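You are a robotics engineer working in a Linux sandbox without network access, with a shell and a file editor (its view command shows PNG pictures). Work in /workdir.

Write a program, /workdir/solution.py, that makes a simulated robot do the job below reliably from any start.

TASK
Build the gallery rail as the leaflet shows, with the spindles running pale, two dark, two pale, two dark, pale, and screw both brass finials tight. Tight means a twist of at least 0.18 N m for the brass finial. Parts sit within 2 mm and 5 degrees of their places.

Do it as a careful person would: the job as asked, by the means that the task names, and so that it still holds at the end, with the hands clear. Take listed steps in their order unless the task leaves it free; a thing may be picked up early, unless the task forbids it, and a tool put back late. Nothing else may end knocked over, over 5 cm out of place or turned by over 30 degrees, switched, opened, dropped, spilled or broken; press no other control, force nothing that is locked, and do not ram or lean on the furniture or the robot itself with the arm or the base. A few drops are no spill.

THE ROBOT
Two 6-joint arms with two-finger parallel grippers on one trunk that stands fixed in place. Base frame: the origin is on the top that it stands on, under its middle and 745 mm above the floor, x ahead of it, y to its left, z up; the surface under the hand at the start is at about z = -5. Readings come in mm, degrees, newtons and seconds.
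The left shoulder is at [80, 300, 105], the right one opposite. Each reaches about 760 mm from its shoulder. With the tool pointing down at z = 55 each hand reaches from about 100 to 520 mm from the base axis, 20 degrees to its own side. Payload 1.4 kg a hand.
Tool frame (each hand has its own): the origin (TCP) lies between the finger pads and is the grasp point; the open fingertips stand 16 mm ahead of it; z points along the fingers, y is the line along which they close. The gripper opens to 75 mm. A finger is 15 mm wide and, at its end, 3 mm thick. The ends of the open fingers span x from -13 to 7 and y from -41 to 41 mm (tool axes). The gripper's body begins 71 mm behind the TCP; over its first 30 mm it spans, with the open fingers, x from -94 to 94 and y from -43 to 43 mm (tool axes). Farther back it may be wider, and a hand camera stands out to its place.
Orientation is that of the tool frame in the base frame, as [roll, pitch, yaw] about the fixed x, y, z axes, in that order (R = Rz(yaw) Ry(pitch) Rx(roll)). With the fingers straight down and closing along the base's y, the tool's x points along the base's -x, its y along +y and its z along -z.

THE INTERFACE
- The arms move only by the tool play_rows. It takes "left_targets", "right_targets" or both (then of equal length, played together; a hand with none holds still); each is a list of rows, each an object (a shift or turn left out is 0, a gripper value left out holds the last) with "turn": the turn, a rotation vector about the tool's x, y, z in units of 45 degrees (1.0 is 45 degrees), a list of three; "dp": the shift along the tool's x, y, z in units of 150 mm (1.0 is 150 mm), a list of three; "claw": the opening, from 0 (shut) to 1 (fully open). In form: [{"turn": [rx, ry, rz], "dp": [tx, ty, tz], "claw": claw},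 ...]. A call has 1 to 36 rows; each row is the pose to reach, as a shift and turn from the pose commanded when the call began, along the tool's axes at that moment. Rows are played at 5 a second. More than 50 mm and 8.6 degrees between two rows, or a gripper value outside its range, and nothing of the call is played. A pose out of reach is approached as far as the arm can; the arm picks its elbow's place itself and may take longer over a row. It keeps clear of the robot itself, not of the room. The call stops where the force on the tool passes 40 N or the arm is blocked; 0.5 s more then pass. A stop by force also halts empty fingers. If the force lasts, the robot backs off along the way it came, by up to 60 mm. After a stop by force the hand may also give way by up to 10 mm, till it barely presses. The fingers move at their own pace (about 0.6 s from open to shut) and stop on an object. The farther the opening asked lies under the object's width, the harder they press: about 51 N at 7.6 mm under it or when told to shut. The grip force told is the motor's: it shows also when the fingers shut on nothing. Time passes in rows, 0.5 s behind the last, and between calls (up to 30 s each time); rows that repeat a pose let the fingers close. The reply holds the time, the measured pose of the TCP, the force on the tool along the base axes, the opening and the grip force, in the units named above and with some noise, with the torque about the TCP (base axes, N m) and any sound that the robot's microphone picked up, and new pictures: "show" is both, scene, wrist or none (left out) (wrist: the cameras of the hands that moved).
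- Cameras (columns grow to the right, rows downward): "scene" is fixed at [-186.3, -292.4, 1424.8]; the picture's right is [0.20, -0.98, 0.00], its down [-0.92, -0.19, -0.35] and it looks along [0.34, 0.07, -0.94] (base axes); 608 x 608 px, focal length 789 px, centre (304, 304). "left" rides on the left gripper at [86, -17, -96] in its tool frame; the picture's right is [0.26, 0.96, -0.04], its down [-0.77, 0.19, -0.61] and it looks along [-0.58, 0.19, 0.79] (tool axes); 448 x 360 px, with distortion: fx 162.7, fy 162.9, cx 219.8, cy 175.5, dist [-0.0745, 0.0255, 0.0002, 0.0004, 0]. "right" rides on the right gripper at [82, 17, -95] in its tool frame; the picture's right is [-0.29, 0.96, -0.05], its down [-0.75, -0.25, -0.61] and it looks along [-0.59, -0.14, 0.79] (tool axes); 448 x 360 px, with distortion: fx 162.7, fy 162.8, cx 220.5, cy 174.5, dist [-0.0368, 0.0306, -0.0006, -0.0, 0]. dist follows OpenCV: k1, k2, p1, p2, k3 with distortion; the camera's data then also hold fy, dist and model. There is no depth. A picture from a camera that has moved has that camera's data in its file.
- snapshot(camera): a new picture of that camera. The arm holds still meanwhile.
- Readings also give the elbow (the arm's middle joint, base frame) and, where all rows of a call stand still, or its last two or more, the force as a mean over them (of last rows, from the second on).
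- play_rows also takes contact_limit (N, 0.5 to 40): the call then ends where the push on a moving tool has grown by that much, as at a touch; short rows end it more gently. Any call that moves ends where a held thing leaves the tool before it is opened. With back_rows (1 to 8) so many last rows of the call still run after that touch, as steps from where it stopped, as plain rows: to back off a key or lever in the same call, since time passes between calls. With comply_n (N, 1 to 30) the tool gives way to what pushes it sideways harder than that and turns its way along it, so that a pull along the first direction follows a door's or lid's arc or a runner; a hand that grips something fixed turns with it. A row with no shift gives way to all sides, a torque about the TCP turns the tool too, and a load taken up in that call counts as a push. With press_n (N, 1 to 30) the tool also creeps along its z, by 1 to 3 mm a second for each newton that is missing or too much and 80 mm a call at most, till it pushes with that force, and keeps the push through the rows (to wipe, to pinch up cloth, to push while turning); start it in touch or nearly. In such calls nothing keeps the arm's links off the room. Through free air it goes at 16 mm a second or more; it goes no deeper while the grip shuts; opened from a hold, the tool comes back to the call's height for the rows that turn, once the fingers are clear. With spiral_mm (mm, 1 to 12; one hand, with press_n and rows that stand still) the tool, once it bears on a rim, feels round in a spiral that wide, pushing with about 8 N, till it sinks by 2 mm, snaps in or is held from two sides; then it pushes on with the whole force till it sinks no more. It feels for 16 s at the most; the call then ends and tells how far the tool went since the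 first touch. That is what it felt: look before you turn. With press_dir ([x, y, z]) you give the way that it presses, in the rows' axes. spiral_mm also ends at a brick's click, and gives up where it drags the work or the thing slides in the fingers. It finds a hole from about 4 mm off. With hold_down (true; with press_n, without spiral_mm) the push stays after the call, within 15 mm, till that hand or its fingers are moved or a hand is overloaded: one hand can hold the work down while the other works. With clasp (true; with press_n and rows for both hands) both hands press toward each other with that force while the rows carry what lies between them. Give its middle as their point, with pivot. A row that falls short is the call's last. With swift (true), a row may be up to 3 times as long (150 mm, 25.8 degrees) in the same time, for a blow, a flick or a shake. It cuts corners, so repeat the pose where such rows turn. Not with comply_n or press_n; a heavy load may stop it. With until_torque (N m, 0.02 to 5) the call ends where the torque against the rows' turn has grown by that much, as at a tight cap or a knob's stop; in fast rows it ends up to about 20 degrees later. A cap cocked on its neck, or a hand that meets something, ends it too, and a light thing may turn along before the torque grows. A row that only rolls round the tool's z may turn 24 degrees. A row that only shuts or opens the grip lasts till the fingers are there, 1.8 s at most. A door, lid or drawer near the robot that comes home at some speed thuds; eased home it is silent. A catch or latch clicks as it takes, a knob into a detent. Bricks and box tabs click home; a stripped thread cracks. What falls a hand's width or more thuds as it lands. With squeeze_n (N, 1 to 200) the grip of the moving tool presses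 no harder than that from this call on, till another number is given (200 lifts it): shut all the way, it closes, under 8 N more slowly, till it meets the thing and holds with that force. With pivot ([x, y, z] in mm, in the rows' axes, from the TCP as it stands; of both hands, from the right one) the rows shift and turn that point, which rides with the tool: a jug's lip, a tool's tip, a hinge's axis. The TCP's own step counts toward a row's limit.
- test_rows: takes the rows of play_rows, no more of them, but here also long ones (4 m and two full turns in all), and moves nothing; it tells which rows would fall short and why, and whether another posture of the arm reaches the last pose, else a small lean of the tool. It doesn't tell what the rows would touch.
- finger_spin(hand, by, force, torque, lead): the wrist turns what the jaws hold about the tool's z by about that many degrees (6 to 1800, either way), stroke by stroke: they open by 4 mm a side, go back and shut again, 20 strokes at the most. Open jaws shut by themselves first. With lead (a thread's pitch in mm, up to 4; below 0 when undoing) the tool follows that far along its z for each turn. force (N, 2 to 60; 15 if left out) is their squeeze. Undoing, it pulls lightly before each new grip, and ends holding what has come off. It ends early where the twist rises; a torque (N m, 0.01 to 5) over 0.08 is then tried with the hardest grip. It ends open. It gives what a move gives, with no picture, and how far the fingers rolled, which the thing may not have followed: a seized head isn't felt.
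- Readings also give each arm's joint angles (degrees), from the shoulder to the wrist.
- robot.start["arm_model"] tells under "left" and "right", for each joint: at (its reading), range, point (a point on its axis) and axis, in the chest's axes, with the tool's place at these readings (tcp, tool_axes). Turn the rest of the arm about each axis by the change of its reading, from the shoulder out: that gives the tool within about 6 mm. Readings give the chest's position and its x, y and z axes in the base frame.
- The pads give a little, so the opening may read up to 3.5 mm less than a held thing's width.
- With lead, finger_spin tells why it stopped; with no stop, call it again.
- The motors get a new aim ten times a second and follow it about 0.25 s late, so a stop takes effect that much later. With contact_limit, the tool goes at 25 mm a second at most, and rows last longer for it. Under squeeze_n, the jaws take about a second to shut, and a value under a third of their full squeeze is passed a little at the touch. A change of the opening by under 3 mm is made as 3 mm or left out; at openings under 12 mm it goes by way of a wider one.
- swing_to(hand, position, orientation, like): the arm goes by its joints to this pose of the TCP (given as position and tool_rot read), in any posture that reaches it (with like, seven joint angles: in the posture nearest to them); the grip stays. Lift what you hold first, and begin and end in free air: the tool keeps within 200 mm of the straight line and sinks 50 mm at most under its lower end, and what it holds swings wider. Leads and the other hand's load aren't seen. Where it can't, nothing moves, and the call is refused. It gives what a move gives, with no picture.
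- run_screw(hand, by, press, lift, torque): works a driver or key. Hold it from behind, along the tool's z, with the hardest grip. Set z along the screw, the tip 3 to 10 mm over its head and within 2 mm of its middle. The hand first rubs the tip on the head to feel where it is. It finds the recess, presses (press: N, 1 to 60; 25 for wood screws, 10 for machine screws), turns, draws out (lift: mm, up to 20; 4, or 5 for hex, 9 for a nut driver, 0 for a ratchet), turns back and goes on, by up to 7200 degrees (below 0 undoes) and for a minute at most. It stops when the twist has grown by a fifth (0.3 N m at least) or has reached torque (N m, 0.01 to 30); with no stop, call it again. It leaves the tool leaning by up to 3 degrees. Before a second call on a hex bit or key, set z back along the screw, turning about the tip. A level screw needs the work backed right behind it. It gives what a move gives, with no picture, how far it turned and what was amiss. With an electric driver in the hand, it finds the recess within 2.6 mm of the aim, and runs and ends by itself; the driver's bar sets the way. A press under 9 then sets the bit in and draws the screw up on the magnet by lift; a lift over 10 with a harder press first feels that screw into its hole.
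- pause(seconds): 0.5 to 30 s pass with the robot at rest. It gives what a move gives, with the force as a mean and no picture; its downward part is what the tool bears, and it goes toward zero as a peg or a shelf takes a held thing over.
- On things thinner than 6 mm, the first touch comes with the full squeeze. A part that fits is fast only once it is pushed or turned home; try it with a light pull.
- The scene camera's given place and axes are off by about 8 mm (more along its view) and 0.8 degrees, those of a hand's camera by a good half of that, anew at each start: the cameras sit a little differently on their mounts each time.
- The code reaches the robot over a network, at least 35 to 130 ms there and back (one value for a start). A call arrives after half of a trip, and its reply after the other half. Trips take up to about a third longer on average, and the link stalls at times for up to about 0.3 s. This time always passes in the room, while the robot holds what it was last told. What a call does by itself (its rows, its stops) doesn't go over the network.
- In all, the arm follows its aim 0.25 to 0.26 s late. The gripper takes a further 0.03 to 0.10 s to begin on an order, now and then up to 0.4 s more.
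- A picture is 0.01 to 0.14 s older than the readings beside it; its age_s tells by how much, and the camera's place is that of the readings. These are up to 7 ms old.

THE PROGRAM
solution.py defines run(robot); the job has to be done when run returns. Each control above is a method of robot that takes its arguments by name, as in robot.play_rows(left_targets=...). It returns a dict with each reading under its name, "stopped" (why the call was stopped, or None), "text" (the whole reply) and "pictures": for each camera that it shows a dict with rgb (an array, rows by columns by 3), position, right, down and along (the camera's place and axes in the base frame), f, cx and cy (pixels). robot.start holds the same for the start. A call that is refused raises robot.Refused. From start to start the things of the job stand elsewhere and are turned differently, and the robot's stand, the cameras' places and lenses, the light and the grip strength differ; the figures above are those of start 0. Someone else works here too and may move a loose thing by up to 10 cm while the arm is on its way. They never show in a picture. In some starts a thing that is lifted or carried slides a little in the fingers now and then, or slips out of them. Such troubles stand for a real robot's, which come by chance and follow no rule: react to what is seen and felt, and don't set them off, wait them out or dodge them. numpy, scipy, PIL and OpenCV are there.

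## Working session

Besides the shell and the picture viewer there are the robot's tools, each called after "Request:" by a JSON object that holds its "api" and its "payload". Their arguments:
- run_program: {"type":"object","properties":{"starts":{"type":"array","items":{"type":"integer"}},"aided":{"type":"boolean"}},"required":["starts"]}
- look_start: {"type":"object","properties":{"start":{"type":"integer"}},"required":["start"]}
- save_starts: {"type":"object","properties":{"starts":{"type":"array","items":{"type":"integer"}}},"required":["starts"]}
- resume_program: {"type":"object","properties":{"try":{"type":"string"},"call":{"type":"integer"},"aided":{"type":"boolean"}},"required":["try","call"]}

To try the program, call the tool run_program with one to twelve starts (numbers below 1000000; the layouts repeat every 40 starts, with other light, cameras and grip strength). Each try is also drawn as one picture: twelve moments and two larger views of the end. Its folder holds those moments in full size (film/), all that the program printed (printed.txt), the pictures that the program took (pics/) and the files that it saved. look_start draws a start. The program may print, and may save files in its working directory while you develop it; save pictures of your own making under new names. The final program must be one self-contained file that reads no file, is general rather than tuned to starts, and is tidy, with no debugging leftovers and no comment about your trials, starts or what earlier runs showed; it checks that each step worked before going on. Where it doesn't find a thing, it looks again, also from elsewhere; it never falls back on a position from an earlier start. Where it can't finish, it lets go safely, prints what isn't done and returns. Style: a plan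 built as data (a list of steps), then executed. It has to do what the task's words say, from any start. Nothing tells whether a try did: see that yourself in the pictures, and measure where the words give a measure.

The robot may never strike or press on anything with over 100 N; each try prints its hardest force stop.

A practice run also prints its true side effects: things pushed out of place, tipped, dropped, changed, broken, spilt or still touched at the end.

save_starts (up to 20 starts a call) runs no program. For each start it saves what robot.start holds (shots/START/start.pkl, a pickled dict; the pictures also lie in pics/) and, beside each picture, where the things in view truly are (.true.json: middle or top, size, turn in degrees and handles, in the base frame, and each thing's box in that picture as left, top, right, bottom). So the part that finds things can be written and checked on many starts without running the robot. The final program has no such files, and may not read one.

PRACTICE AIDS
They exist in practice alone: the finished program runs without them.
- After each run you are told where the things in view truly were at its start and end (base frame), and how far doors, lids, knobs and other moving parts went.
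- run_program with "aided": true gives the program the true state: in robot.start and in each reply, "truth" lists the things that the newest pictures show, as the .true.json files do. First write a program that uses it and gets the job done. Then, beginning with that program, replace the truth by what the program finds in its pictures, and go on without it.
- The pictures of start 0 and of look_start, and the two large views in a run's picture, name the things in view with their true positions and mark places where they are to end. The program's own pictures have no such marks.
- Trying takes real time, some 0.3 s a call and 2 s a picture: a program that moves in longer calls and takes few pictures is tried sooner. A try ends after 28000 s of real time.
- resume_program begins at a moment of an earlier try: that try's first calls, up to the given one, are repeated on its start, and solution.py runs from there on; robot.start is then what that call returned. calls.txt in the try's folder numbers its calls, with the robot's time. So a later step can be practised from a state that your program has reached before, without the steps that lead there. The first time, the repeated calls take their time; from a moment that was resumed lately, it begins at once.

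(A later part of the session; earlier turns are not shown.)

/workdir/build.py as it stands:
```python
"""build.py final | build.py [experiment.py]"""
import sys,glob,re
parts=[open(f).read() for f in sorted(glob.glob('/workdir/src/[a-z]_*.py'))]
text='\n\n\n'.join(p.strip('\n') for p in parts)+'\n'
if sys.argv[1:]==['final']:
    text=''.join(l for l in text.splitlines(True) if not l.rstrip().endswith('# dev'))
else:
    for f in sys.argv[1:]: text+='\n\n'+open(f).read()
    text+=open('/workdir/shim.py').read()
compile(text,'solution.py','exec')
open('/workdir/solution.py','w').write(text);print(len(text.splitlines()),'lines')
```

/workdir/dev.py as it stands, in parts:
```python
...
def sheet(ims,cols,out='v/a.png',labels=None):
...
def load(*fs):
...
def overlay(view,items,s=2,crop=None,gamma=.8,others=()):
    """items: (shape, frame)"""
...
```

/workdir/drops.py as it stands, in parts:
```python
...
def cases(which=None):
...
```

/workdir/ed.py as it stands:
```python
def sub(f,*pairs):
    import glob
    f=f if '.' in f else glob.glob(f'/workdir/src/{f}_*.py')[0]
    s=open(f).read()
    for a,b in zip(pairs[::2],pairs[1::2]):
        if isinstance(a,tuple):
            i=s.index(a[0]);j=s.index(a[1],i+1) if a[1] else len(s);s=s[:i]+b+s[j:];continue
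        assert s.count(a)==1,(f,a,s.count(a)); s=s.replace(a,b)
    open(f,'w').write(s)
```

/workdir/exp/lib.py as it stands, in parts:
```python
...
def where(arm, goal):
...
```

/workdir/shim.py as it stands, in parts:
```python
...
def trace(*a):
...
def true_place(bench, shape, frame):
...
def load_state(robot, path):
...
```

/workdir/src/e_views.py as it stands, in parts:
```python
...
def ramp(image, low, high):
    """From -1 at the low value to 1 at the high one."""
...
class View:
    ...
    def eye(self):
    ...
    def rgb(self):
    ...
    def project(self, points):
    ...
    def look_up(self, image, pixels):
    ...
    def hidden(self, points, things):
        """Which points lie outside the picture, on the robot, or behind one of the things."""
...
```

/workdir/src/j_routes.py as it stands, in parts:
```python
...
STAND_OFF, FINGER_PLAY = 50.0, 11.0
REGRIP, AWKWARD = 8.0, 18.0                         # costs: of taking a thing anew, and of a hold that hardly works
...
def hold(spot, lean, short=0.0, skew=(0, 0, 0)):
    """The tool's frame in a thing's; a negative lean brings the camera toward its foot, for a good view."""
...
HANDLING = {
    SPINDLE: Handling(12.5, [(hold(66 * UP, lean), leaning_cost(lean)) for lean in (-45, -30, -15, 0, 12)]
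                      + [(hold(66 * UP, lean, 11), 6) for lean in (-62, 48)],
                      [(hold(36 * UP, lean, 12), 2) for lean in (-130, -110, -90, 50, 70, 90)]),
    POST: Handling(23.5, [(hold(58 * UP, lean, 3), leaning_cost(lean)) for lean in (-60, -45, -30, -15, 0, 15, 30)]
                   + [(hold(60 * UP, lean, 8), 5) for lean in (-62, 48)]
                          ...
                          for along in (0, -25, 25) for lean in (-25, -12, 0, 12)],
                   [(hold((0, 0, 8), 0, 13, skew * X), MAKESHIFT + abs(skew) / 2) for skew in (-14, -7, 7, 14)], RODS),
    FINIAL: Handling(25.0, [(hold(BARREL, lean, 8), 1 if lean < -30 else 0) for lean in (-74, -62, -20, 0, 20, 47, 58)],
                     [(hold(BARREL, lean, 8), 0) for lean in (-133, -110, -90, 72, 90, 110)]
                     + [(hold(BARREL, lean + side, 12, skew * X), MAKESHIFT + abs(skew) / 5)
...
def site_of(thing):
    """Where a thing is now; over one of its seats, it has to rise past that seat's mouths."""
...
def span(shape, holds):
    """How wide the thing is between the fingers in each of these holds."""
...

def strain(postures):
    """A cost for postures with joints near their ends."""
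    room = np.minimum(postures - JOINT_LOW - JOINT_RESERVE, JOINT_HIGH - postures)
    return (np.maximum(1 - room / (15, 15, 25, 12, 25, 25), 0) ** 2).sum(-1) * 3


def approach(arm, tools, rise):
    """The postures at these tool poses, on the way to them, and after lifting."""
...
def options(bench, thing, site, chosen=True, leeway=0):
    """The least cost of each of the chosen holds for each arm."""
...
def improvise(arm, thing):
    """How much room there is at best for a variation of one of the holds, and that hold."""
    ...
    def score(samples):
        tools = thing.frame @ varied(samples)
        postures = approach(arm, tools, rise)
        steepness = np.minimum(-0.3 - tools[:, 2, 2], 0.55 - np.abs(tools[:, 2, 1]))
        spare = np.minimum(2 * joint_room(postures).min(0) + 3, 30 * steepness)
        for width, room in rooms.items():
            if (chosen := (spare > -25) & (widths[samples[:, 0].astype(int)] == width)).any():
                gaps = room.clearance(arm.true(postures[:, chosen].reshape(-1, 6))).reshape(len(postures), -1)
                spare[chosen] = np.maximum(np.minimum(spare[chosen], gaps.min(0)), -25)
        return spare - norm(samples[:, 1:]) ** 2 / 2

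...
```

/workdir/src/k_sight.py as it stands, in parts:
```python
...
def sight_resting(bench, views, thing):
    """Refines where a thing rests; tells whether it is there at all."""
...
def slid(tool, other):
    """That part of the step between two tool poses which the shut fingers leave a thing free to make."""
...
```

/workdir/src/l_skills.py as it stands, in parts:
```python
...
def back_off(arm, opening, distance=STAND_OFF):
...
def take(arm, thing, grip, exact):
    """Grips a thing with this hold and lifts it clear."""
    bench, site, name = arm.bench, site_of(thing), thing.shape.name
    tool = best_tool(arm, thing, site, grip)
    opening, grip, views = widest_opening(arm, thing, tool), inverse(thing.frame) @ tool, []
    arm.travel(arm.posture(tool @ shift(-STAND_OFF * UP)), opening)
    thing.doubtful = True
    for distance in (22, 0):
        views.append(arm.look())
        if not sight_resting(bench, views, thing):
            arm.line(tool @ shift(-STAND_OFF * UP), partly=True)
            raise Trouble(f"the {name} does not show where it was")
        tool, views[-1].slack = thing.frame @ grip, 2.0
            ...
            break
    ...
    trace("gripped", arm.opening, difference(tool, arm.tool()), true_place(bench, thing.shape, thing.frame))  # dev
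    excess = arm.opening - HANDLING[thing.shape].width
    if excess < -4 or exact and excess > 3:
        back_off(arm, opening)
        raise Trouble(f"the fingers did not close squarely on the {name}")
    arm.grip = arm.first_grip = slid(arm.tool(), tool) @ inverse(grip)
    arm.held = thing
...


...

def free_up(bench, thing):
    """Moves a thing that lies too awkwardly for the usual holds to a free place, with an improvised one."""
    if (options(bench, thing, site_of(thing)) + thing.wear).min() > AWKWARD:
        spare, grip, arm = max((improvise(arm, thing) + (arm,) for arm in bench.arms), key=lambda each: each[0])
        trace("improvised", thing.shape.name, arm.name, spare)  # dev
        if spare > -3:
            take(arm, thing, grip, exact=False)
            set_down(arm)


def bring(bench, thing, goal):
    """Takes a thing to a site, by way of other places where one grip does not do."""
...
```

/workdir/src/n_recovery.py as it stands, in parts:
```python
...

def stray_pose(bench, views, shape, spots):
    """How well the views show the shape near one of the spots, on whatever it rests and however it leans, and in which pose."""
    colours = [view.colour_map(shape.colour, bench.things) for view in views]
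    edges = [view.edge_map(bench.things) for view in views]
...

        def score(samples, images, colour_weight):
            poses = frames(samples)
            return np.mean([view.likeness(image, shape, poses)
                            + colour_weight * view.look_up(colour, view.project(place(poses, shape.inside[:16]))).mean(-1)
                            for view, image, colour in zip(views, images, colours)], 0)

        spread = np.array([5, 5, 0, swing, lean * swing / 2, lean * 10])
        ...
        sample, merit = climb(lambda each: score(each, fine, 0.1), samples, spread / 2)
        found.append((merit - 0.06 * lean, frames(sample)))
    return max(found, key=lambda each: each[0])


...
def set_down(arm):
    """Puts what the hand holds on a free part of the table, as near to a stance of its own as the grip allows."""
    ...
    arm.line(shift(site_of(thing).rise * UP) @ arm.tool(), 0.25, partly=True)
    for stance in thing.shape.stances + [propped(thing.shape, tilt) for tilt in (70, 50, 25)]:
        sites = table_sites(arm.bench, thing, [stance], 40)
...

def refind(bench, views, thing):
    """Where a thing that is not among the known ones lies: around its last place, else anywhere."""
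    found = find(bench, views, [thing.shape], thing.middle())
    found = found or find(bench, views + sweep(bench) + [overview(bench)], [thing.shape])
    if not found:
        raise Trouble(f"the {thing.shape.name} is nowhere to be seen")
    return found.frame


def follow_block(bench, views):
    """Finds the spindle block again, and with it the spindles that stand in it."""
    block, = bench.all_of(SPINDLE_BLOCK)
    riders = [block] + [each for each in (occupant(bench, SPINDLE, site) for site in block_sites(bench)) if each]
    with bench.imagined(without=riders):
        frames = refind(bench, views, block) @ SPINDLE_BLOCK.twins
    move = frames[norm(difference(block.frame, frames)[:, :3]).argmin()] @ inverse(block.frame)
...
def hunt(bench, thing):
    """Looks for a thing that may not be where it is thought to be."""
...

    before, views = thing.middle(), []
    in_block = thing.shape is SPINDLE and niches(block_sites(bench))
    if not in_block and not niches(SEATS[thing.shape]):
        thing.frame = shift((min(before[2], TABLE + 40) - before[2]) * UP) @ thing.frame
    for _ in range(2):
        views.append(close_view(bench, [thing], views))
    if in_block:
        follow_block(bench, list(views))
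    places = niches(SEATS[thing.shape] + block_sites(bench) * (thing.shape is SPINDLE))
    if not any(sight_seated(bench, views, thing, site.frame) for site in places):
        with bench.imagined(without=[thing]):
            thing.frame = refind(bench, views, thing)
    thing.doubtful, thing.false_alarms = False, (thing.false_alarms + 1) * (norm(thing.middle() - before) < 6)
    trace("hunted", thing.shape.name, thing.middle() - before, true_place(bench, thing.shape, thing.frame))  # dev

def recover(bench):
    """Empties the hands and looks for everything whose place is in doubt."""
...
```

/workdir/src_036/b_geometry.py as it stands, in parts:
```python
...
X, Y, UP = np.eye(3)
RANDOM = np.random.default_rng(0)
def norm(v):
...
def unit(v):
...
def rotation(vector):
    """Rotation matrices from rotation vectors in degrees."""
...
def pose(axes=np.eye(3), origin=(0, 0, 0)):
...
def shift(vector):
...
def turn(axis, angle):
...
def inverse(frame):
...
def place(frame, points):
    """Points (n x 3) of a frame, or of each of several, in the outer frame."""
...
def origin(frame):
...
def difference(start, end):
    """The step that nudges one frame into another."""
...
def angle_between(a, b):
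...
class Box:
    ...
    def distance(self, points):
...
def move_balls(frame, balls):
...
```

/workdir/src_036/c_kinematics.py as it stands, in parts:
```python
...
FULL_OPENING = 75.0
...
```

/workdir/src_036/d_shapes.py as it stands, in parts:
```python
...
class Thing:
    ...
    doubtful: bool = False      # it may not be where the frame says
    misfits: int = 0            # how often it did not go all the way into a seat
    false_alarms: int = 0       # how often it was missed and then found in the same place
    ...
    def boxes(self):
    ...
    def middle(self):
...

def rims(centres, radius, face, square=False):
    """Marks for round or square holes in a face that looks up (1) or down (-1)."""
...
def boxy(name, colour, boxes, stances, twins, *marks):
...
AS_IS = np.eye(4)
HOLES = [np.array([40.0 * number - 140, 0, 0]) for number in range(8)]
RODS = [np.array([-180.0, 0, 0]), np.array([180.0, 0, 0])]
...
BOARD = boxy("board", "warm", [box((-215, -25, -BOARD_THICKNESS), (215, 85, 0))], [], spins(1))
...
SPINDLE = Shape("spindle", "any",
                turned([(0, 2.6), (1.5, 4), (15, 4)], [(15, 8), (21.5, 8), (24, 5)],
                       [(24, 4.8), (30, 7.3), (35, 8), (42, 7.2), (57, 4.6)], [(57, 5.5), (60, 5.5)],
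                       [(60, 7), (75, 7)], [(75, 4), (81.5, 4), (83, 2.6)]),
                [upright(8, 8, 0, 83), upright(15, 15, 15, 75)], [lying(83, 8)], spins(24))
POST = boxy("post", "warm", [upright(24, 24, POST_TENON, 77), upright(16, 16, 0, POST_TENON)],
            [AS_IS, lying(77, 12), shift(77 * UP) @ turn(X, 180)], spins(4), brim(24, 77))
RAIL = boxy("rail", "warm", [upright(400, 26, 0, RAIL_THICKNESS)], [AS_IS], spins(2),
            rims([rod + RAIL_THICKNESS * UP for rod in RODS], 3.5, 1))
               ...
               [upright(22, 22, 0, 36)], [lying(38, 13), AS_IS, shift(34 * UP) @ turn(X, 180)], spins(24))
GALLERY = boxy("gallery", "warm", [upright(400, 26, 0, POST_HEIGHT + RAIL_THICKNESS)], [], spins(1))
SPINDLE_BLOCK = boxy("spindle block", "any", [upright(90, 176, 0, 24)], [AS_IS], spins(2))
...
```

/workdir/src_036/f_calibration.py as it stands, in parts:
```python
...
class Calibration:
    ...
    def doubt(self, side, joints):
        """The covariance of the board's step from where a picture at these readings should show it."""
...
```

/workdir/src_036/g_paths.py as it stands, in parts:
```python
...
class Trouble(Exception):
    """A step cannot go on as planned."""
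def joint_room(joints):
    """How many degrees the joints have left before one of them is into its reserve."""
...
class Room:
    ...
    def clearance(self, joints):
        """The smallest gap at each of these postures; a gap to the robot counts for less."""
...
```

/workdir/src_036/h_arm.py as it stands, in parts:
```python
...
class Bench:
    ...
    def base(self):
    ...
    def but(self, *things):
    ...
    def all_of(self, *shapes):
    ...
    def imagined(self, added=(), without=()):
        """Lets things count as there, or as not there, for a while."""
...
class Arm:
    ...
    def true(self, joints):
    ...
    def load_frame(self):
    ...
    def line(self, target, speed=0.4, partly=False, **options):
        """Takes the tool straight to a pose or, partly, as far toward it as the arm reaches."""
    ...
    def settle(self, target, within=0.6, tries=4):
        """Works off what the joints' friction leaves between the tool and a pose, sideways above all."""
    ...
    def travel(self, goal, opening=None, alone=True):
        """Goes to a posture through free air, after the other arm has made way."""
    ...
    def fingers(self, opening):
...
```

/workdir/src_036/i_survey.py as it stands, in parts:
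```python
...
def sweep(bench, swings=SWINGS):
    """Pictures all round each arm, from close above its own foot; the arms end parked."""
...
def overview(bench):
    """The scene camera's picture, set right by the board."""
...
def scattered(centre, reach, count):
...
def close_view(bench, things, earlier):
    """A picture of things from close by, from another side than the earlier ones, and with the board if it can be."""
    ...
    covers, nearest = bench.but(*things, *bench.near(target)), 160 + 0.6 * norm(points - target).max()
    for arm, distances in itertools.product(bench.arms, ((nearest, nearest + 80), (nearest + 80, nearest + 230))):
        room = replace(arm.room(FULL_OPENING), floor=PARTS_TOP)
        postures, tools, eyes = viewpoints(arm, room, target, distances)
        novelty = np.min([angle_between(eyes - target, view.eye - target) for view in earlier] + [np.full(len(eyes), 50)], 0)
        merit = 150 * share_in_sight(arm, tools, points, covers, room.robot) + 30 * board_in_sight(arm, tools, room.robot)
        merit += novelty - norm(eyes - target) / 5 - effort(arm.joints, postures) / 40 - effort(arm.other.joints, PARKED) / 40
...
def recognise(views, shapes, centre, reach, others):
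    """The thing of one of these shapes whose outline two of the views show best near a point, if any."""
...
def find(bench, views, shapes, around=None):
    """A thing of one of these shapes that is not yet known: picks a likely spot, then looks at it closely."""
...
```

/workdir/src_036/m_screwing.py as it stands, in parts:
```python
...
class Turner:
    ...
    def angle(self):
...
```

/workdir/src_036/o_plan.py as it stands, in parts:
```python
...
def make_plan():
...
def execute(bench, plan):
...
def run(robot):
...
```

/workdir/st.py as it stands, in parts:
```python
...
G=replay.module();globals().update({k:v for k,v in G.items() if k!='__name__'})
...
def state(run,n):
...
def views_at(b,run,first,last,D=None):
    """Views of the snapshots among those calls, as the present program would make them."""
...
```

```bash
cd /workdir && PYTHONPATH=/workdir python - <<'E'
from ed import sub
sub('d', "def rims(centres", '''def rail_stance(roll):
    """The rail on the table, rolled about its length by a multiple of a right angle."""
    return shift((13 if roll % 180 else 8) * UP) @ turn(X, roll) @ shift(-8 * UP)


def rims(centres''', "GALLERY = boxy(", '''FALLEN = {RAIL: replace(RAIL, stances=[rail_stance(roll) for roll in (0, 90, 180, 270)]),
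          SPINDLE: replace(SPINDLE, stances=SPINDLE.stances + [AS_IS, shift(83 * UP) @ turn(X, 180)])}
GALLERY = boxy(''', "    misfits: int = 0 ", "    stray: bool = False         # it has fallen onto something, and its pose is only roughly known\n    mistaken: tuple = ()        # places where it was taken to have fallen\n    misfits: int = 0 ")
sub('j', """ for skew in (-14, -7, 7, 14)], RODS),""", """ for skew in (-14, -7, 7, 14)]
                   + [(inverse(stance) @ hold((along, 0, 19), lean), 2 * AWKWARD) for stance in FALLEN[RAIL].stances
                      for along in (-20, 20) for lean in (-25, 0)], RODS),""",
"        return spare - norm(samples[:, 1:]) ** 2 / 2", "        return np.minimum(spare, 6 + spare / 10) - norm(samples[:, 1:]) ** 2 / 2",
"def strain(", '''def squared(shape, grip):
    """A hold as it is once the pads lie flat on the faces of a square part."""
    closing = grip[:3, 1]
    face = np.sign(closing) * (np.abs(closing) == np.abs(closing).max()) if shape in (POST, RAIL) else closing
    return pose(rotation(np.degrees(np.cross(closing, face))) @ grip[:3, :3], origin(grip))


def strain(''')
sub('l', "        if not sight_resting(bench, views, thing):\n", "        if not (thing.stray or sight_resting(bench, views, thing)):\n",
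"""    excess = arm.opening - HANDLING[thing.shape].width
    if excess < -4 or exact and excess > 3:
""", """    excess = arm.opening - span(thing.shape, grip)
    if arm.opening < thing.shape.size.min() / 2 or excess > 10 or exact and not -4 < excess < 3:
""", "slid(arm.tool(), tool) @ inverse(grip)", "slid(arm.tool(), tool) @ inverse(squared(thing.shape, grip))",
("def free_up", "def bring"), '''def free_up(bench, thing):
    """Moves a thing that lies too awkwardly for the usual holds to a free place, with an improvised one."""
    if thing.stray or (options(bench, thing, site_of(thing)) + thing.wear).min() > AWKWARD:
        spare, grip, arm = max((improvise(arm, thing) + (arm,) for arm in bench.arms), key=lambda each: each[0])
        trace("improvised", thing.shape.name, arm.name, spare)  # dev
        if spare > -3:
            take(arm, thing, grip, exact=False)
            set_down(hand_over(arm) if thing.shape is RAIL and grip[2, 2] > -0.5 else arm)


''')
sub('n', ("def stray_pose", "    colours ="), '''def stray_pose(bench, views, thing, spots):
    """How well the views show a thing near one of the spots, on whatever it rests and however it leans, and where."""
    shape = thing.shape
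''', """                            for view, image, colour in zip(views, images, colours)], 0)
""", """                            for view, image, colour in zip(views, images, colours)], 0) - 0.1 * tried
""", """            poses = frames(samples)
""", """            poses = frames(samples)
            tried = sum(norm(samples[:, :2] - point[:2]) < 20 for point in thing.mistaken)
""", "        found.append((merit - 0.06 * lean, frames(sample)))\n    return max(found, key=lambda each: each[0])\n",
'''        found.append((merit - 0.06 * lean, Thing(shape, frames(sample), stray=True)))
    return max(found, key=lambda each: each[0])


def find_stray(bench, views, thing, around):
    """A thing that has fallen onto or against others near a point: looks from new sides until two looks agree."""
    spots, close = scattered(around, 230, 25000), []
    spots = spots[np.min([part.distance(spots[:, :3]) for each in bench.things for part in each.boxes()], 0) < 40]
    spots = np.vstack([spots, scattered(around, 40, 2000)])
    _, guess = stray_pose(bench, views, thing, spots)
    for _ in range(5):
        with bench.imagined(added=[guess]):
            close.append(close_view(bench, [guess], close))
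        before = guess.middle()
        merit, guess = stray_pose(bench, (views + close)[-4:], thing, np.vstack([spots, scattered(before, 30, 2000)]))
        trace("stray", merit, guess.middle(), guess.frame[2, 2], true_place(bench, guess.shape, guess.frame))  # dev
        if len(close) > 1 and merit > 0.4 and norm(guess.middle() - before) < 5 + thing.shape.size.max() / 50:
            return guess
    return None


def pitted(view, frame, covers):
    """From -1 where the underside of a rail at this pose shows no row of holes to 1 where it does; 0 out of sight."""
    points = place(frame, np.arange(-160, 160, 2)[:, None] * X)
    shown = ((unit(view.eye - points) @ frame[:3, 2] < -0.25) & ~view.hidden(points, covers)).reshape(len(HOLES), -1)
    levels = view.look_up(view.rgb[..., 0], view.project(points)).reshape(shown.shape)[shown.all(1)]
    if len(levels) < 2:
        return 0.0
    levels = np.median(levels / (np.median(levels, 1)[:, None] + 1), 0)
    trace("pitted", shown.all(1).sum(), levels.min())  # dev
    return ramp(levels.min(), 0.96, 0.76)


def views_of(bench, things, count):
    views = []
    for _ in range(count):
        views.append(close_view(bench, things, views))
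    return views


def tell_underside(bench, rail):
    """Tells by its row of holes which of two opposite faces is the rail's underside."""
    views, frames = views_of(bench, [rail], 3), (rail.frame, rail.frame @ rail_stance(180))
    rail.frame = max(frames, key=lambda frame: sum(pitted(view, frame, bench.but(rail)) for view in views))


def hand_over(giver):
    """Passes the held thing to the other hand, which takes it with an exact hold; gives that arm."""
    bench, taker, thing = giver.bench, giver.other, giver.held
    handling, count = HANDLING[thing.shape], 6000
    places = RANDOM.uniform((220, -120, 170), (430, 120, 380), (count, 3))
    frames = bench.base() @ pose(rotation(RANDOM.normal(size=(count, 3)) * 180), places) @ shift(-thing.shape.middle)
    giving, hand, choices = giver.posture(frames @ inverse(giver.grip)), move_balls(inverse(giver.grip), giver.balls()), []
    for grip in (thing.shape.twins[:, None] @ handling.holds[~handling.rough]).reshape(-1, 4, 4) @ shift(3 * UP):
        balls = move_balls(grip, taker.balls(handling.width))
        gap = (cdist(hand[:, :3], balls[:, :3]) - hand[:, 3:] - balls[:, 3]).min()
        taking = approach(taker, frames @ grip, 0)
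        spare = np.minimum(joint_room(giving), joint_room(taking).min(0))
        for index in np.argsort(-spare)[:20]:
            room = min(giver.room(load=giver.load()).clearance(giver.true(giving[[index]])).min(),
                       taker.room(FULL_OPENING).clearance(taker.true(taking[:, index])).min())
            choices.append((min(spare[index], gap - 5, room / 2) + gap / 20, giving[index], grip))
    merit, posture, grip = max(choices, key=lambda choice: choice[0])
    trace("hand over", merit, posture, grip[:3].ravel())  # dev
    if merit < 3:
        raise Trouble(f"the hands cannot pass the {thing.shape.name} on")
    giver.travel(posture)
    tool = giver.load_frame() @ grip
    taker.travel(taker.posture(tool @ shift(-STAND_OFF * UP)), FULL_OPENING, alone=False)
    taker.line(tool, 0.25, contact_limit=10)
    taker.settle(tool, 1.0, 2)
    taker.fingers(0)
    trace("taken over", taker.opening, difference(tool, taker.tool()))  # dev
    if abs(taker.opening - handling.width) > 4:
        back_off(taker, FULL_OPENING, 80)
        raise Trouble(f"the other hand did not get hold of the {thing.shape.name}")
    taker.grip = taker.first_grip = slid(taker.tool(), giver.load_frame() @ grip) @ inverse(grip)
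    taker.held = thing
    back_off(giver, FULL_OPENING, 80)
    return taker
''', "    for stance in thing.shape.stances + [propped", "    for stance in FALLEN.get(thing.shape, thing.shape).stances + [propped",
("def refind", "def follow_block"), '''def refind(bench, views, thing):
    """A thing that is not among the known ones: on the table, around its last place or anywhere, or else on others."""
    shapes = [FALLEN.get(thing.shape, thing.shape)]
    found = (find(bench, list(views), shapes, thing.middle())
             or find(bench, views + sweep(bench) + [overview(bench)], shapes)
             or find_stray(bench, views, thing, thing.middle())
             or find_stray(bench, views_of(bench, bench.all_of(BOARD), 3), thing, BOARD.middle))
    if not found:
        raise Trouble(f"the {thing.shape.name} is nowhere to be seen")
    return found


''', "refind(bench, views, block) @", "refind(bench, views, block).frame @",
"    before, views = thing.middle(), []\n", "    before, thing.stray = thing.middle(), False\n",
"""    for _ in range(2):
        views.append(close_view(bench, [thing], views))
    if in_block:
        follow_block(bench, list(views))
""", """    views = views_of(bench, [thing], 2)
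    if in_block:
        follow_block(bench, views)
""", """            thing.frame = refind(bench, views, thing)
""", """            found = refind(bench, views, thing)
        thing.frame, thing.stray = found.frame, found.stray
        if thing.shape is RAIL:
            tell_underside(bench, thing)
""", ("def recover", None), '''def salvage(bench, thing):
    """Moves a thing that has fallen onto others to a free place, where it shows well."""
    thing.doubtful, thing.mistaken = True, (*thing.mistaken, thing.middle())
    free_up(bench, thing)
    hunt(bench, thing)
    if thing.stray:
        thing.doubtful = True
        raise Trouble(f"no hand gets at the {thing.shape.name} where it has fallen")


def recover(bench):
    """Empties the hands and looks for everything whose place is in doubt."""
    for arm in bench.arms:
        if arm.held:
            set_down(arm)
    for thing in [thing for thing in bench.things if thing.doubtful]:
        hunt(bench, thing)
        if thing.stray:
            salvage(bench, thing)
''')
E
sed -i 's/views_of(bench/close_views(bench/' src/n_recovery.py; python build.py; python lint.py; cat > t26.py <<'E'
from drops import *
for k,name,b,t,V,c in cases([0,6,12,18,28,29,36]):
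    G['trace']=lambda *a:print(a[1],round(a[2],2),end='; ')
    s,T=stray_pose(b,V[-4:],t,scattered(c[0],30,3000));print(k,round(s,2),c[1],(T.middle()-c[0]).round())
    for F in (T.frame,T.frame@rail_stance(180)):
        print('   up',F[2,2].round(2),'score',round(sum(pitted(v,F,b.things) for v in V[-3:]),2))
    G['trace']=lambda *a:0
    m,T=recognise(V[-2:],[FALLEN[RAIL]],c[0],40,b.things);print('   recognise',round(m,2),T and (T.frame[2,2].round(),(T.middle()-c[0]).round()))
E
python t26.py; cat mkresume.py
```

```text
2619 lines
unused {'leaning_cost', 'load_state'}
unused methods set()
0 0.77 180 [-1.  1. -0.]
   up 1.0 score 0.0
8 0.33; 8 0.32; 8 0.52;    up -1.0 score 3.0
   recognise 0 None
6 0.99 0 [2. 3. 0.]
   up 1.0 score 0.0
8 0.98; 8 0.98; 8 0.98;    up -1.0 score -3.0
   recognise 1.45 (np.float64(-1.0), array([2., 4., 0.]))
12 0.95 180 [ 0. -4.  0.]
   up 1.0 score 0.0
8 0.67; 8 0.43; 8 0.64;    up -1.0 score 3.0
   recognise 1.33 (np.float64(-1.0), array([ 1., -3.,  0.]))
18 0.54 1 [-11.   0.  -1.]
   up 1.0 score 0.0
8 0.99; 7 0.98; 7 0.98;    up -1.0 score -3.0
   recognise 0 None
28 0.53 2 [12.  5. -6.]
   up 1.0 score 0.0
8 0.99; 8 0.98; 8 0.98;    up -1.0 score -3.0
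   recognise 1.32 (np.float64(-1.0), array([ 44.,  23., -52.]))
29 0.59 1 [-0. 14. -4.]
   up 0.72 score 0.0
   up -0.72 score 0.0
   recognise 1.21 (np.float64(-0.0), array([  2.,  23., -26.]))
36 1.0 90 [ 1. -5.  0.]
   up 0.0 score 0.0
8 0.89; 8 0.82;    up -0.0 score 0.13
   recognise 1.41 (np.float64(0.0), array([-2., -3.,  0.]))
"""mkresume.py 026_start9 123 [extra exp files]: builds a solution that goes on from that saved state"""
import sys,os
open('/workdir/exp/r.py','w').write(f'''def run(robot):
    bench, _ = load_state(robot, '/workdir/runs/{sys.argv[1]}/state_{sys.argv[2]}.pkl')
    plan = make_plan()
    execute(bench, plan[[s.text for s in plan].index(bench.step):])
''')
os.system('cd /workdir; python build.py exp/r.py '+' '.join(sys.argv[3:]))
```

```bash
cd /workdir && sed -i 's/ramp(levels.min(), 0.96, 0.76)/ramp(levels.min(), 0.98, 0.86)/' src/n_recovery.py && python build.py && cat > t26.py <<'E'
from drops import *
ims=[];lab=[]
def more():
    b=state('036_start5',469);t=b.all_of(RAIL)[0];b.things.remove(t);V=[v for v in views_at(b,'036_start5',469,570) if v.arm and v.anchored and norm(v.eye)<450];print(len(V),[v.eye.round() for v in V])
    yield 99,'',b,t,V[:4],(np.array([-22,32,8.]),0,0)
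for k,name,b,t,V,c in itertools.chain(cases([18,29]),more()):
    s,T=stray_pose(b,V[-4:],t,scattered(c[0],60,5000));print(k,round(s,2),c,(T.middle()-c[0]).round(),T.frame[2,:3])
    ims+=[overlay(v,[(RAIL,T.frame)],1.4,(c[0],130)) for v in V[-4:]];lab+=[k]*4
sheet(ims,4,labels=lab)
E
python t26.py
```

```text
2619 lines
18 0.54 (array([-23.13,  50.76,  11.  ]), 1, np.float64(2.748000783871454)) [-11.  -0.  -1.] [0. 0. 1.]
29 0.63 (array([-15.9 ,  81.27,  11.  ]), 1, np.float64(-1.2447150896839219)) [ 19.  19. -21.] [ 0.02 -0.75  0.67]
18 [array([-221., -194.,  143.]), array([-127., -255.,  197.]), array([-182.,   26.,  253.]), array([  53., -116.,  255.]), array([  -1., -170.,  253.]), array([ 119., -133.,  254.]), array([-174., -120.,  215.]), array([-232.,   88.,  235.]), array([  52., -121.,  252.]), array([  -0., -170.,  255.]), array([ 120., -132.,  254.]), array([ -82., -201.,  218.]), array([-211.,  105.,  232.]), array([  50., -119.,  254.]), array([  -2., -170.,  252.]), array([ 120., -133.,  253.]), array([-206.,  113.,  267.]), array([-106., -170.,  252.])]
99 0.36 (array([-22.,  32.,   8.]), 0, 0) [-11.  -1.  -0.] [0. 0. 1.]
```

View /workdir/v/a.png

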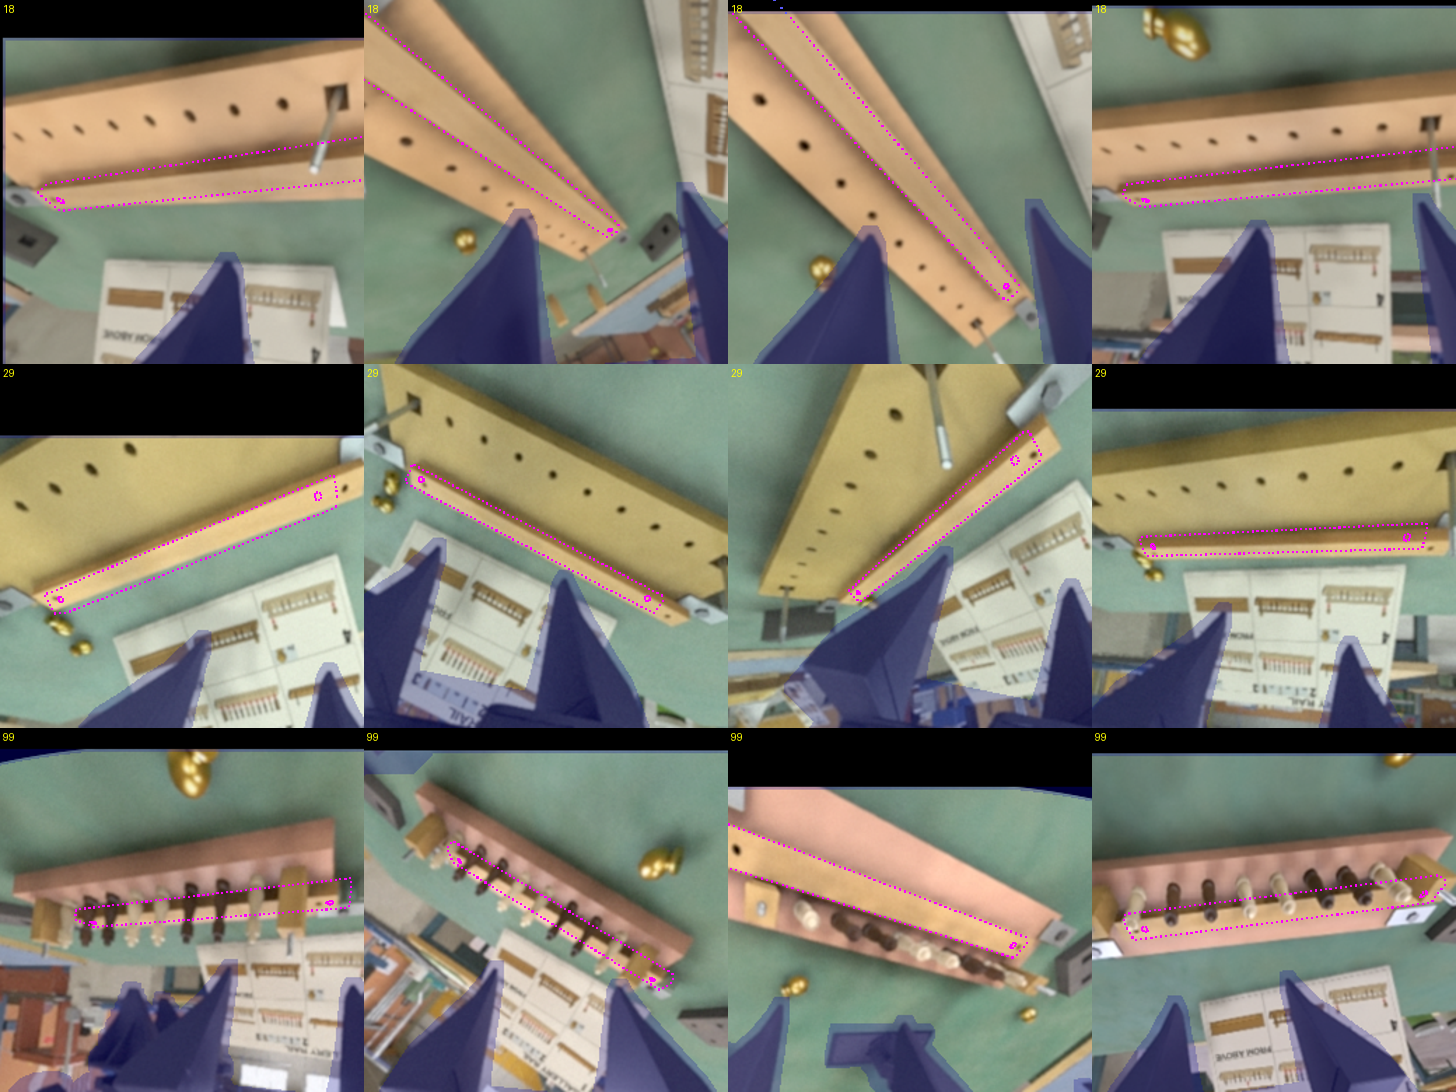

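```bash
cd /workdir && PYTHONPATH=/workdir python - <<'E'
from ed import sub
sub('i', """        novelty = np.min([angle_between(eyes - target, view.eye - target) for view in earlier] + [np.full(len(eyes), 50)], 0)
""", """        novelty = reduce(np.minimum, [angle_between((eyes - target) @ telling, (view.eye - target) @ telling) for view in earlier], 50)
""", """    for arm, distances in itertools.product(bench.arms, ((nearest,""", """    telling = things[0].frame[:3, 1:3] if things[0].shape is RAIL else np.eye(3)    # it looks alike all along its length
    for arm, distances in itertools.product(bench.arms, ((nearest,""")
sub('n', "        if len(close) > 1 and merit > 0.4 and norm(guess.middle() - before) < 5 + thing.shape.size.max() / 50:",
"        if len(close) > 1 and merit > enough and norm(guess.middle() - before) < within:",
"    _, guess = stray_pose(bench, views, thing, spots)\n", "    enough, within = (0.3, 15) if thing.shape is RAIL else (0.4, 6)\n    _, guess = stray_pose(bench, views, thing, spots)\n")
E
cat > mkresume.py <<'E'
"""mkresume.py 026_start9:123 ... [extra exp files]: builds a solution that goes on from whichever of those saved states fits"""
import sys,os
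S=[a.split(':') for a in sys.argv[1:] if ':' in a]
open('/workdir/exp/r.py','w').write(f'''def run(robot):
    paths = {[f'/workdir/runs/{r}/state_{n}.pkl' for r,n in S]}
    far = lambda p: sum(norm(np.subtract(pickle.load(open(p, 'rb'))['reply'][k], robot.start[k])) for k in ('left_position', 'right_position'))
    bench, _ = load_state(robot, min(paths, key=far))
    plan = make_plan()
    execute(bench, plan[[s.text for s in plan].index(bench.step):][:globals().get('STEPS', 99)])
''')
os.system('cd /workdir; python build.py exp/r.py '+' '.join(a for a in sys.argv[1:] if ':' not in a))
E
echo "STEPS = 1" > exp/one.py; python mkresume.py 036_start5:469 034_start37:398 033_start31:79 exp/one.py; ls runs/034_start37/state_39* runs/033_start31/state_79*; sed -n '467,470p' runs/036_start5/calls.txt | cut -c1-100
```

```text
2632 lines
runs/033_start31/state_79.pkl
runs/034_start37/state_398.pkl
467 649.1 s play_rows
468 649.2 s snapshot
469 649.3 s snapshot
470 654.5 s play_rows
```

Request:
{"api": "resume_program", "payload": {"try": "033_start31", "call": 79, "aided": true}}

```text
start 31: the program ran to its end; ended at 550 s after 152 calls; force stops 0; side effects: none; picture: runs/037_start31/film.png
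truly, at the start (base frame, mm): ash spindle middle [231.0, 111.0, 44.0], turned -10.0 degrees; walnut spindle middle [297.0, 225.0, 44.0], turned 156.0 degrees; walnut spindle middle [188.0, 136.0, 44.0], turned 21.0 degrees; ash spindle middle [210.0, 174.0, 44.0], turned -35.0 degrees; ash spindle middle [232.0, 212.0, 44.0], turned 3.0 degrees; walnut spindle middle [275.0, 187.0, 44.0], turned 156.0 degrees; walnut spindle middle [253.0, 149.0, 44.0], turned -48.0 degrees; ash spindle middle [254.0, 250.0, 44.0], turned -20.0 degrees; gallery post middle [419.0, -478.0, 32.0], turned 97.0 degrees; gallery post middle [409.0, -313.0, 32.0], turned -95.0 degrees; top rail middle [467.0, -103.0, 2.0], turned -43.0 degrees; brass finial middle [376.0, -538.0, 7.0], turned 101.0 degrees; brass finial middle [715.0, -312.0, 7.0], turned -131.0 degrees; spindle block middle [242.0, 180.0, 6.0], turned -30.0 degrees; post block middle [608.0, -412.0, 6.0], turned -27.0 degrees; gallery rail leaflet middle [600.0, -36.0, 126.0], turned -48.0 degrees
truly, at the end (base frame, mm): ash spindle middle [231.0, 111.0, 44.0], turned -10.0 degrees; walnut spindle middle [297.0, 225.0, 44.0], turned 156.0 degrees; walnut spindle middle [188.0, 136.0, 44.0], turned 21.0 degrees; ash spindle middle [210.0, 174.0, 44.0], turned -35.0 degrees; ash spindle middle [232.0, 212.0, 44.0], turned 3.0 degrees; walnut spindle middle [275.0, 187.0, 44.0], turned 156.0 degrees; walnut spindle middle [253.0, 149.0, 44.0], turned -48.0 degrees; ash spindle middle [254.0, 250.0, 44.0], turned -20.0 degrees; gallery post middle [462.0, -138.0, 30.0], turned -140.0 degrees; gallery post middle [238.0, -38.0, 43.0], turned -49.0 degrees; top rail middle [467.0, -103.0, 2.0], turned -43.0 degrees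; brass finial middle [376.0, -538.0, 7.0], turned 101.0 degrees; brass finial middle [715.0, -312.0, 7.0], turned -131.0 degrees; spindle block middle [242.0, 180.0, 6.0], turned -30.0 degrees; gallery rail leaflet middle [600.0, -36.0, 126.0], turned -48.0 degrees
Trying to set the left post on its rod: the post is nowhere to be seen.
The gallery rail is built and both finials are tight.
```

Request:
{"api": "resume_program", "payload": {"try": "034_start37", "call": 398, "aided": true}}

```text
start 37: the program ran to its end; ended at 815 s after 15 calls; force stops 0; side effects: none; picture: runs/038_start37/film.png
truly, at the start (base frame, mm): ash spindle middle [366.0, 98.0, 50.0], turned -90.0 degrees; walnut spindle middle [326.0, 79.0, 50.0], turned -63.0 degrees; walnut spindle middle [246.0, 42.0, 50.0], turned 177.0 degrees; ash spindle middle [265.0, 106.0, 50.0], turned 144.0 degrees; ash spindle middle [305.0, 124.0, 50.0], turned -113.0 degrees; walnut spindle middle [345.0, 143.0, 50.0], turned 168.0 degrees; walnut spindle middle [225.0, 87.0, 50.0], turned 16.0 degrees; ash spindle middle [286.0, 61.0, 50.0], turned 116.0 degrees; gallery post middle [639.0, -653.0, 38.0], turned -171.0 degrees; gallery post middle [337.0, -561.0, 38.0], turned 57.0 degrees; top rail middle [454.0, -204.0, 7.0], turned -53.0 degrees; brass finial middle [295.0, -392.0, 12.0], turned 173.0 degrees; brass finial middle [500.0, -674.0, 12.0], turned 177.0 degrees; spindle block middle [295.0, 93.0, 11.0], turned -65.0 degrees; gallery rail leaflet middle [572.0, -81.0, 132.0], turned -62.0 degrees; post block middle [665.0, -477.0, 11.0], turned -56.0 degrees
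truly, at the end (base frame, mm): ash spindle middle [271.0, -133.0, 54.0], turned -114.0 degrees; walnut spindle middle [292.0, -167.0, 54.0], turned -88.0 degrees; walnut spindle middle [313.0, -201.0, 54.0], turned 92.0 degrees; ash spindle middle [356.0, -269.0, 54.0], turned 62.0 degrees; ash spindle middle [419.0, -371.0, 54.0], turned 128.0 degrees; walnut spindle middle [398.0, -337.0, 54.0], turned 84.0 degrees; walnut spindle middle [377.0, -303.0, 54.0], turned -110.0 degrees; ash spindle middle [334.0, -235.0, 54.0], turned 22.0 degrees; gallery post middle [440.0, -405.0, 49.0], turned 123.0 degrees; gallery post middle [250.0, -99.0, 49.0], turned 122.0 degrees; top rail middle [453.0, -206.0, 12.0], turned -56.0 degrees; brass finial middle [295.0, -392.0, 12.0], turned 173.0 degrees; brass finial middle [500.0, -674.0, 12.0], turned 177.0 degrees; gallery rail leaflet middle [572.0, -81.0, 132.0], turned -62.0 degrees; spindle block middle [295.0, 92.0, 11.0], turned -65.0 degrees; post block middle [665.0, -477.0, 11.0], turned -56.0 degrees
CRASH ValueError('operands could not be broadcast together with shapes (2,32) (2,16) ')
```

```bash
cd /workdir && ls && wc -l src/*.py && grep -nE "stray|hunted|found|improvis|nowhere" runs/037_start31/trace.txt | cut -c1-260 | head -40
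```

```text
build.py
cal1.pkl
cal1.py
cal2.pkl
cal2.py
cal3.py
cal4.py
cal5.py
db.pkl
db0.pkl
dev.py
drops.pkl
drops.py
ed.py
exp
fin.pkl
fin1.py
fin2.py
fin3.py
fin4.py
fin5.py
fin_res.pkl
fins.pkl
fins.py
lint.py
lst.py
mkdb.py
mkdb2.py
mkfits.py
mkresume.py
pics
plantest.py
rails.pkl
rails.py
replay.py
rod1.py
runs
rv.py
rv2.py
seated.pkl
sh1.py
shim.py
shots
sm
solution.py
src
src_026
src_035
src_036
st.py
start0
t.py
t10.py
t11.py
t12.py
t13.py
t14.py
t15.py
t16.py
t17.py
t18.py
t19.py
t2.py
t20.py
t21.py
t22.py
t23.py
t24.py
t25.py
t26.py
t3.py
t4.py
t5.py
t6.py
t7.py
t8.py
t9.py
tl.py
tr
v
    20 src/a_head.py
   153 src/b_geometry.py
   117 src/c_kinematics.py
    33 src/cam0.py
   167 src/d_shapes.py
   308 src/e_views.py
   111 src/f_calibration.py
    30 src/fit0.py
    95 src/g_paths.py
   270 src/h_arm.py
   293 src/i_survey.py
   207 src/j_routes.py
   155 src/k_sight.py
    34 src/kin0.py
   192 src/l_skills.py
   105 src/m_screwing.py
   215 src/n_recovery.py
   124 src/o_plan.py
  2629 total
73:[126 295s] stray 0.26 [-75.25 210.26  -0.24] -0.31 T[ 121.3 -110.8    7.8]101
75:[128 306s] stray 0.28 [-91.26 217.78   0.47] -0.33 T[ 137.3 -118.3    7. ]101
77:[130 320s] stray 0.18 [ 32.36 233.14  10.5 ] 1.0 T[  13.7 -133.7   -2.8]101
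79:[132 333s] stray 0.2 [  3.75 255.25  10.5 ] 1.0 T[  42.3 -155.8   -2.8]101
81:[134 344s] stray 0.25 [-113.73  218.15   -0.21] -0.39 T[ 159.9 -118.7    7.9]101
86:[142 370s] stray 0.34 [ 37.88 106.07  12.  ] 0.0 T[ 8.2 -6.7 -4.4]101
88:[144 385s] stray 0.3 [ 38.36 105.94  12.  ] 0.0 T[ 7.7 -6.5 -4.1]101
90:[146 398s] stray 0.29 [ 37.77 105.41  12.  ] 0.0 T[ 8.4 -6.  -4.1]101
92:[148 412s] stray 0.27 [ 38.98 106.66  12.  ] 0.0 T[ 7.2 -7.3 -4. ]101
94:[150 423s] stray 0.28 [ 39.93 106.86  12.  ] 0.0 T[ 6.3 -7.5 -4.1]101
95:[150 423s] STATE TROUBLE the post is nowhere to be seen 279
190:[193 506s] found post [ 462.06 -134.89   32.61] -1.0 T[ 2.3 -2.1 -2.6]101
191:[193 506s] hunted post [177.24  83.09  -1.5 ] T[ 2.3 -2.1 -2.6]101
```

```bash
cd /workdir && cat mkresume.py && cat exp/r.py | cut -c1-300 | head -80 && cat exp/one.py && cat build.py
```

```text
"""mkresume.py 026_start9:123 ... [extra exp files]: builds a solution that goes on from whichever of those saved states fits"""
import sys,os
S=[a.split(':') for a in sys.argv[1:] if ':' in a]
open('/workdir/exp/r.py','w').write(f'''def run(robot):
    paths = {[f'/workdir/runs/{r}/state_{n}.pkl' for r,n in S]}
    far = lambda p: sum(norm(np.subtract(pickle.load(open(p, 'rb'))['reply'][k], robot.start[k])) for k in ('left_position', 'right_position'))
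    bench, _ = load_state(robot, min(paths, key=far))
    plan = make_plan()
    execute(bench, plan[[s.text for s in plan].index(bench.step):][:globals().get('STEPS', 99)])
''')
os.system('cd /workdir; python build.py exp/r.py '+' '.join(a for a in sys.argv[1:] if ':' not in a))
def run(robot):
    paths = ['/workdir/runs/036_start5/state_469.pkl', '/workdir/runs/034_start37/state_398.pkl', '/workdir/runs/033_start31/state_79.pkl']
    far = lambda p: sum(norm(np.subtract(pickle.load(open(p, 'rb'))['reply'][k], robot.start[k])) for k in ('left_position', 'right_position'))
    bench, _ = load_state(robot, min(paths, key=far))
    plan = make_plan()
    execute(bench, plan[[s.text for s in plan].index(bench.step):][:globals().get('STEPS', 99)])
STEPS = 1
"""build.py final | build.py [experiment.py]"""
import sys,glob,re
parts=[open(f).read() for f in sorted(glob.glob('/workdir/src/[a-z]_*.py'))]
text='\n\n\n'.join(p.strip('\n') for p in parts)+'\n'
if sys.argv[1:]==['final']:
    text=''.join(l for l in text.splitlines(True) if not l.rstrip().endswith('# dev'))
else:
    for f in sys.argv[1:]: text+='\n\n'+open(f).read()
    text+=open('/workdir/shim.py').read()
compile(text,'solution.py','exec')
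open('/workdir/solution.py','w').write(text);print(len(text.splitlines()),'lines')
```

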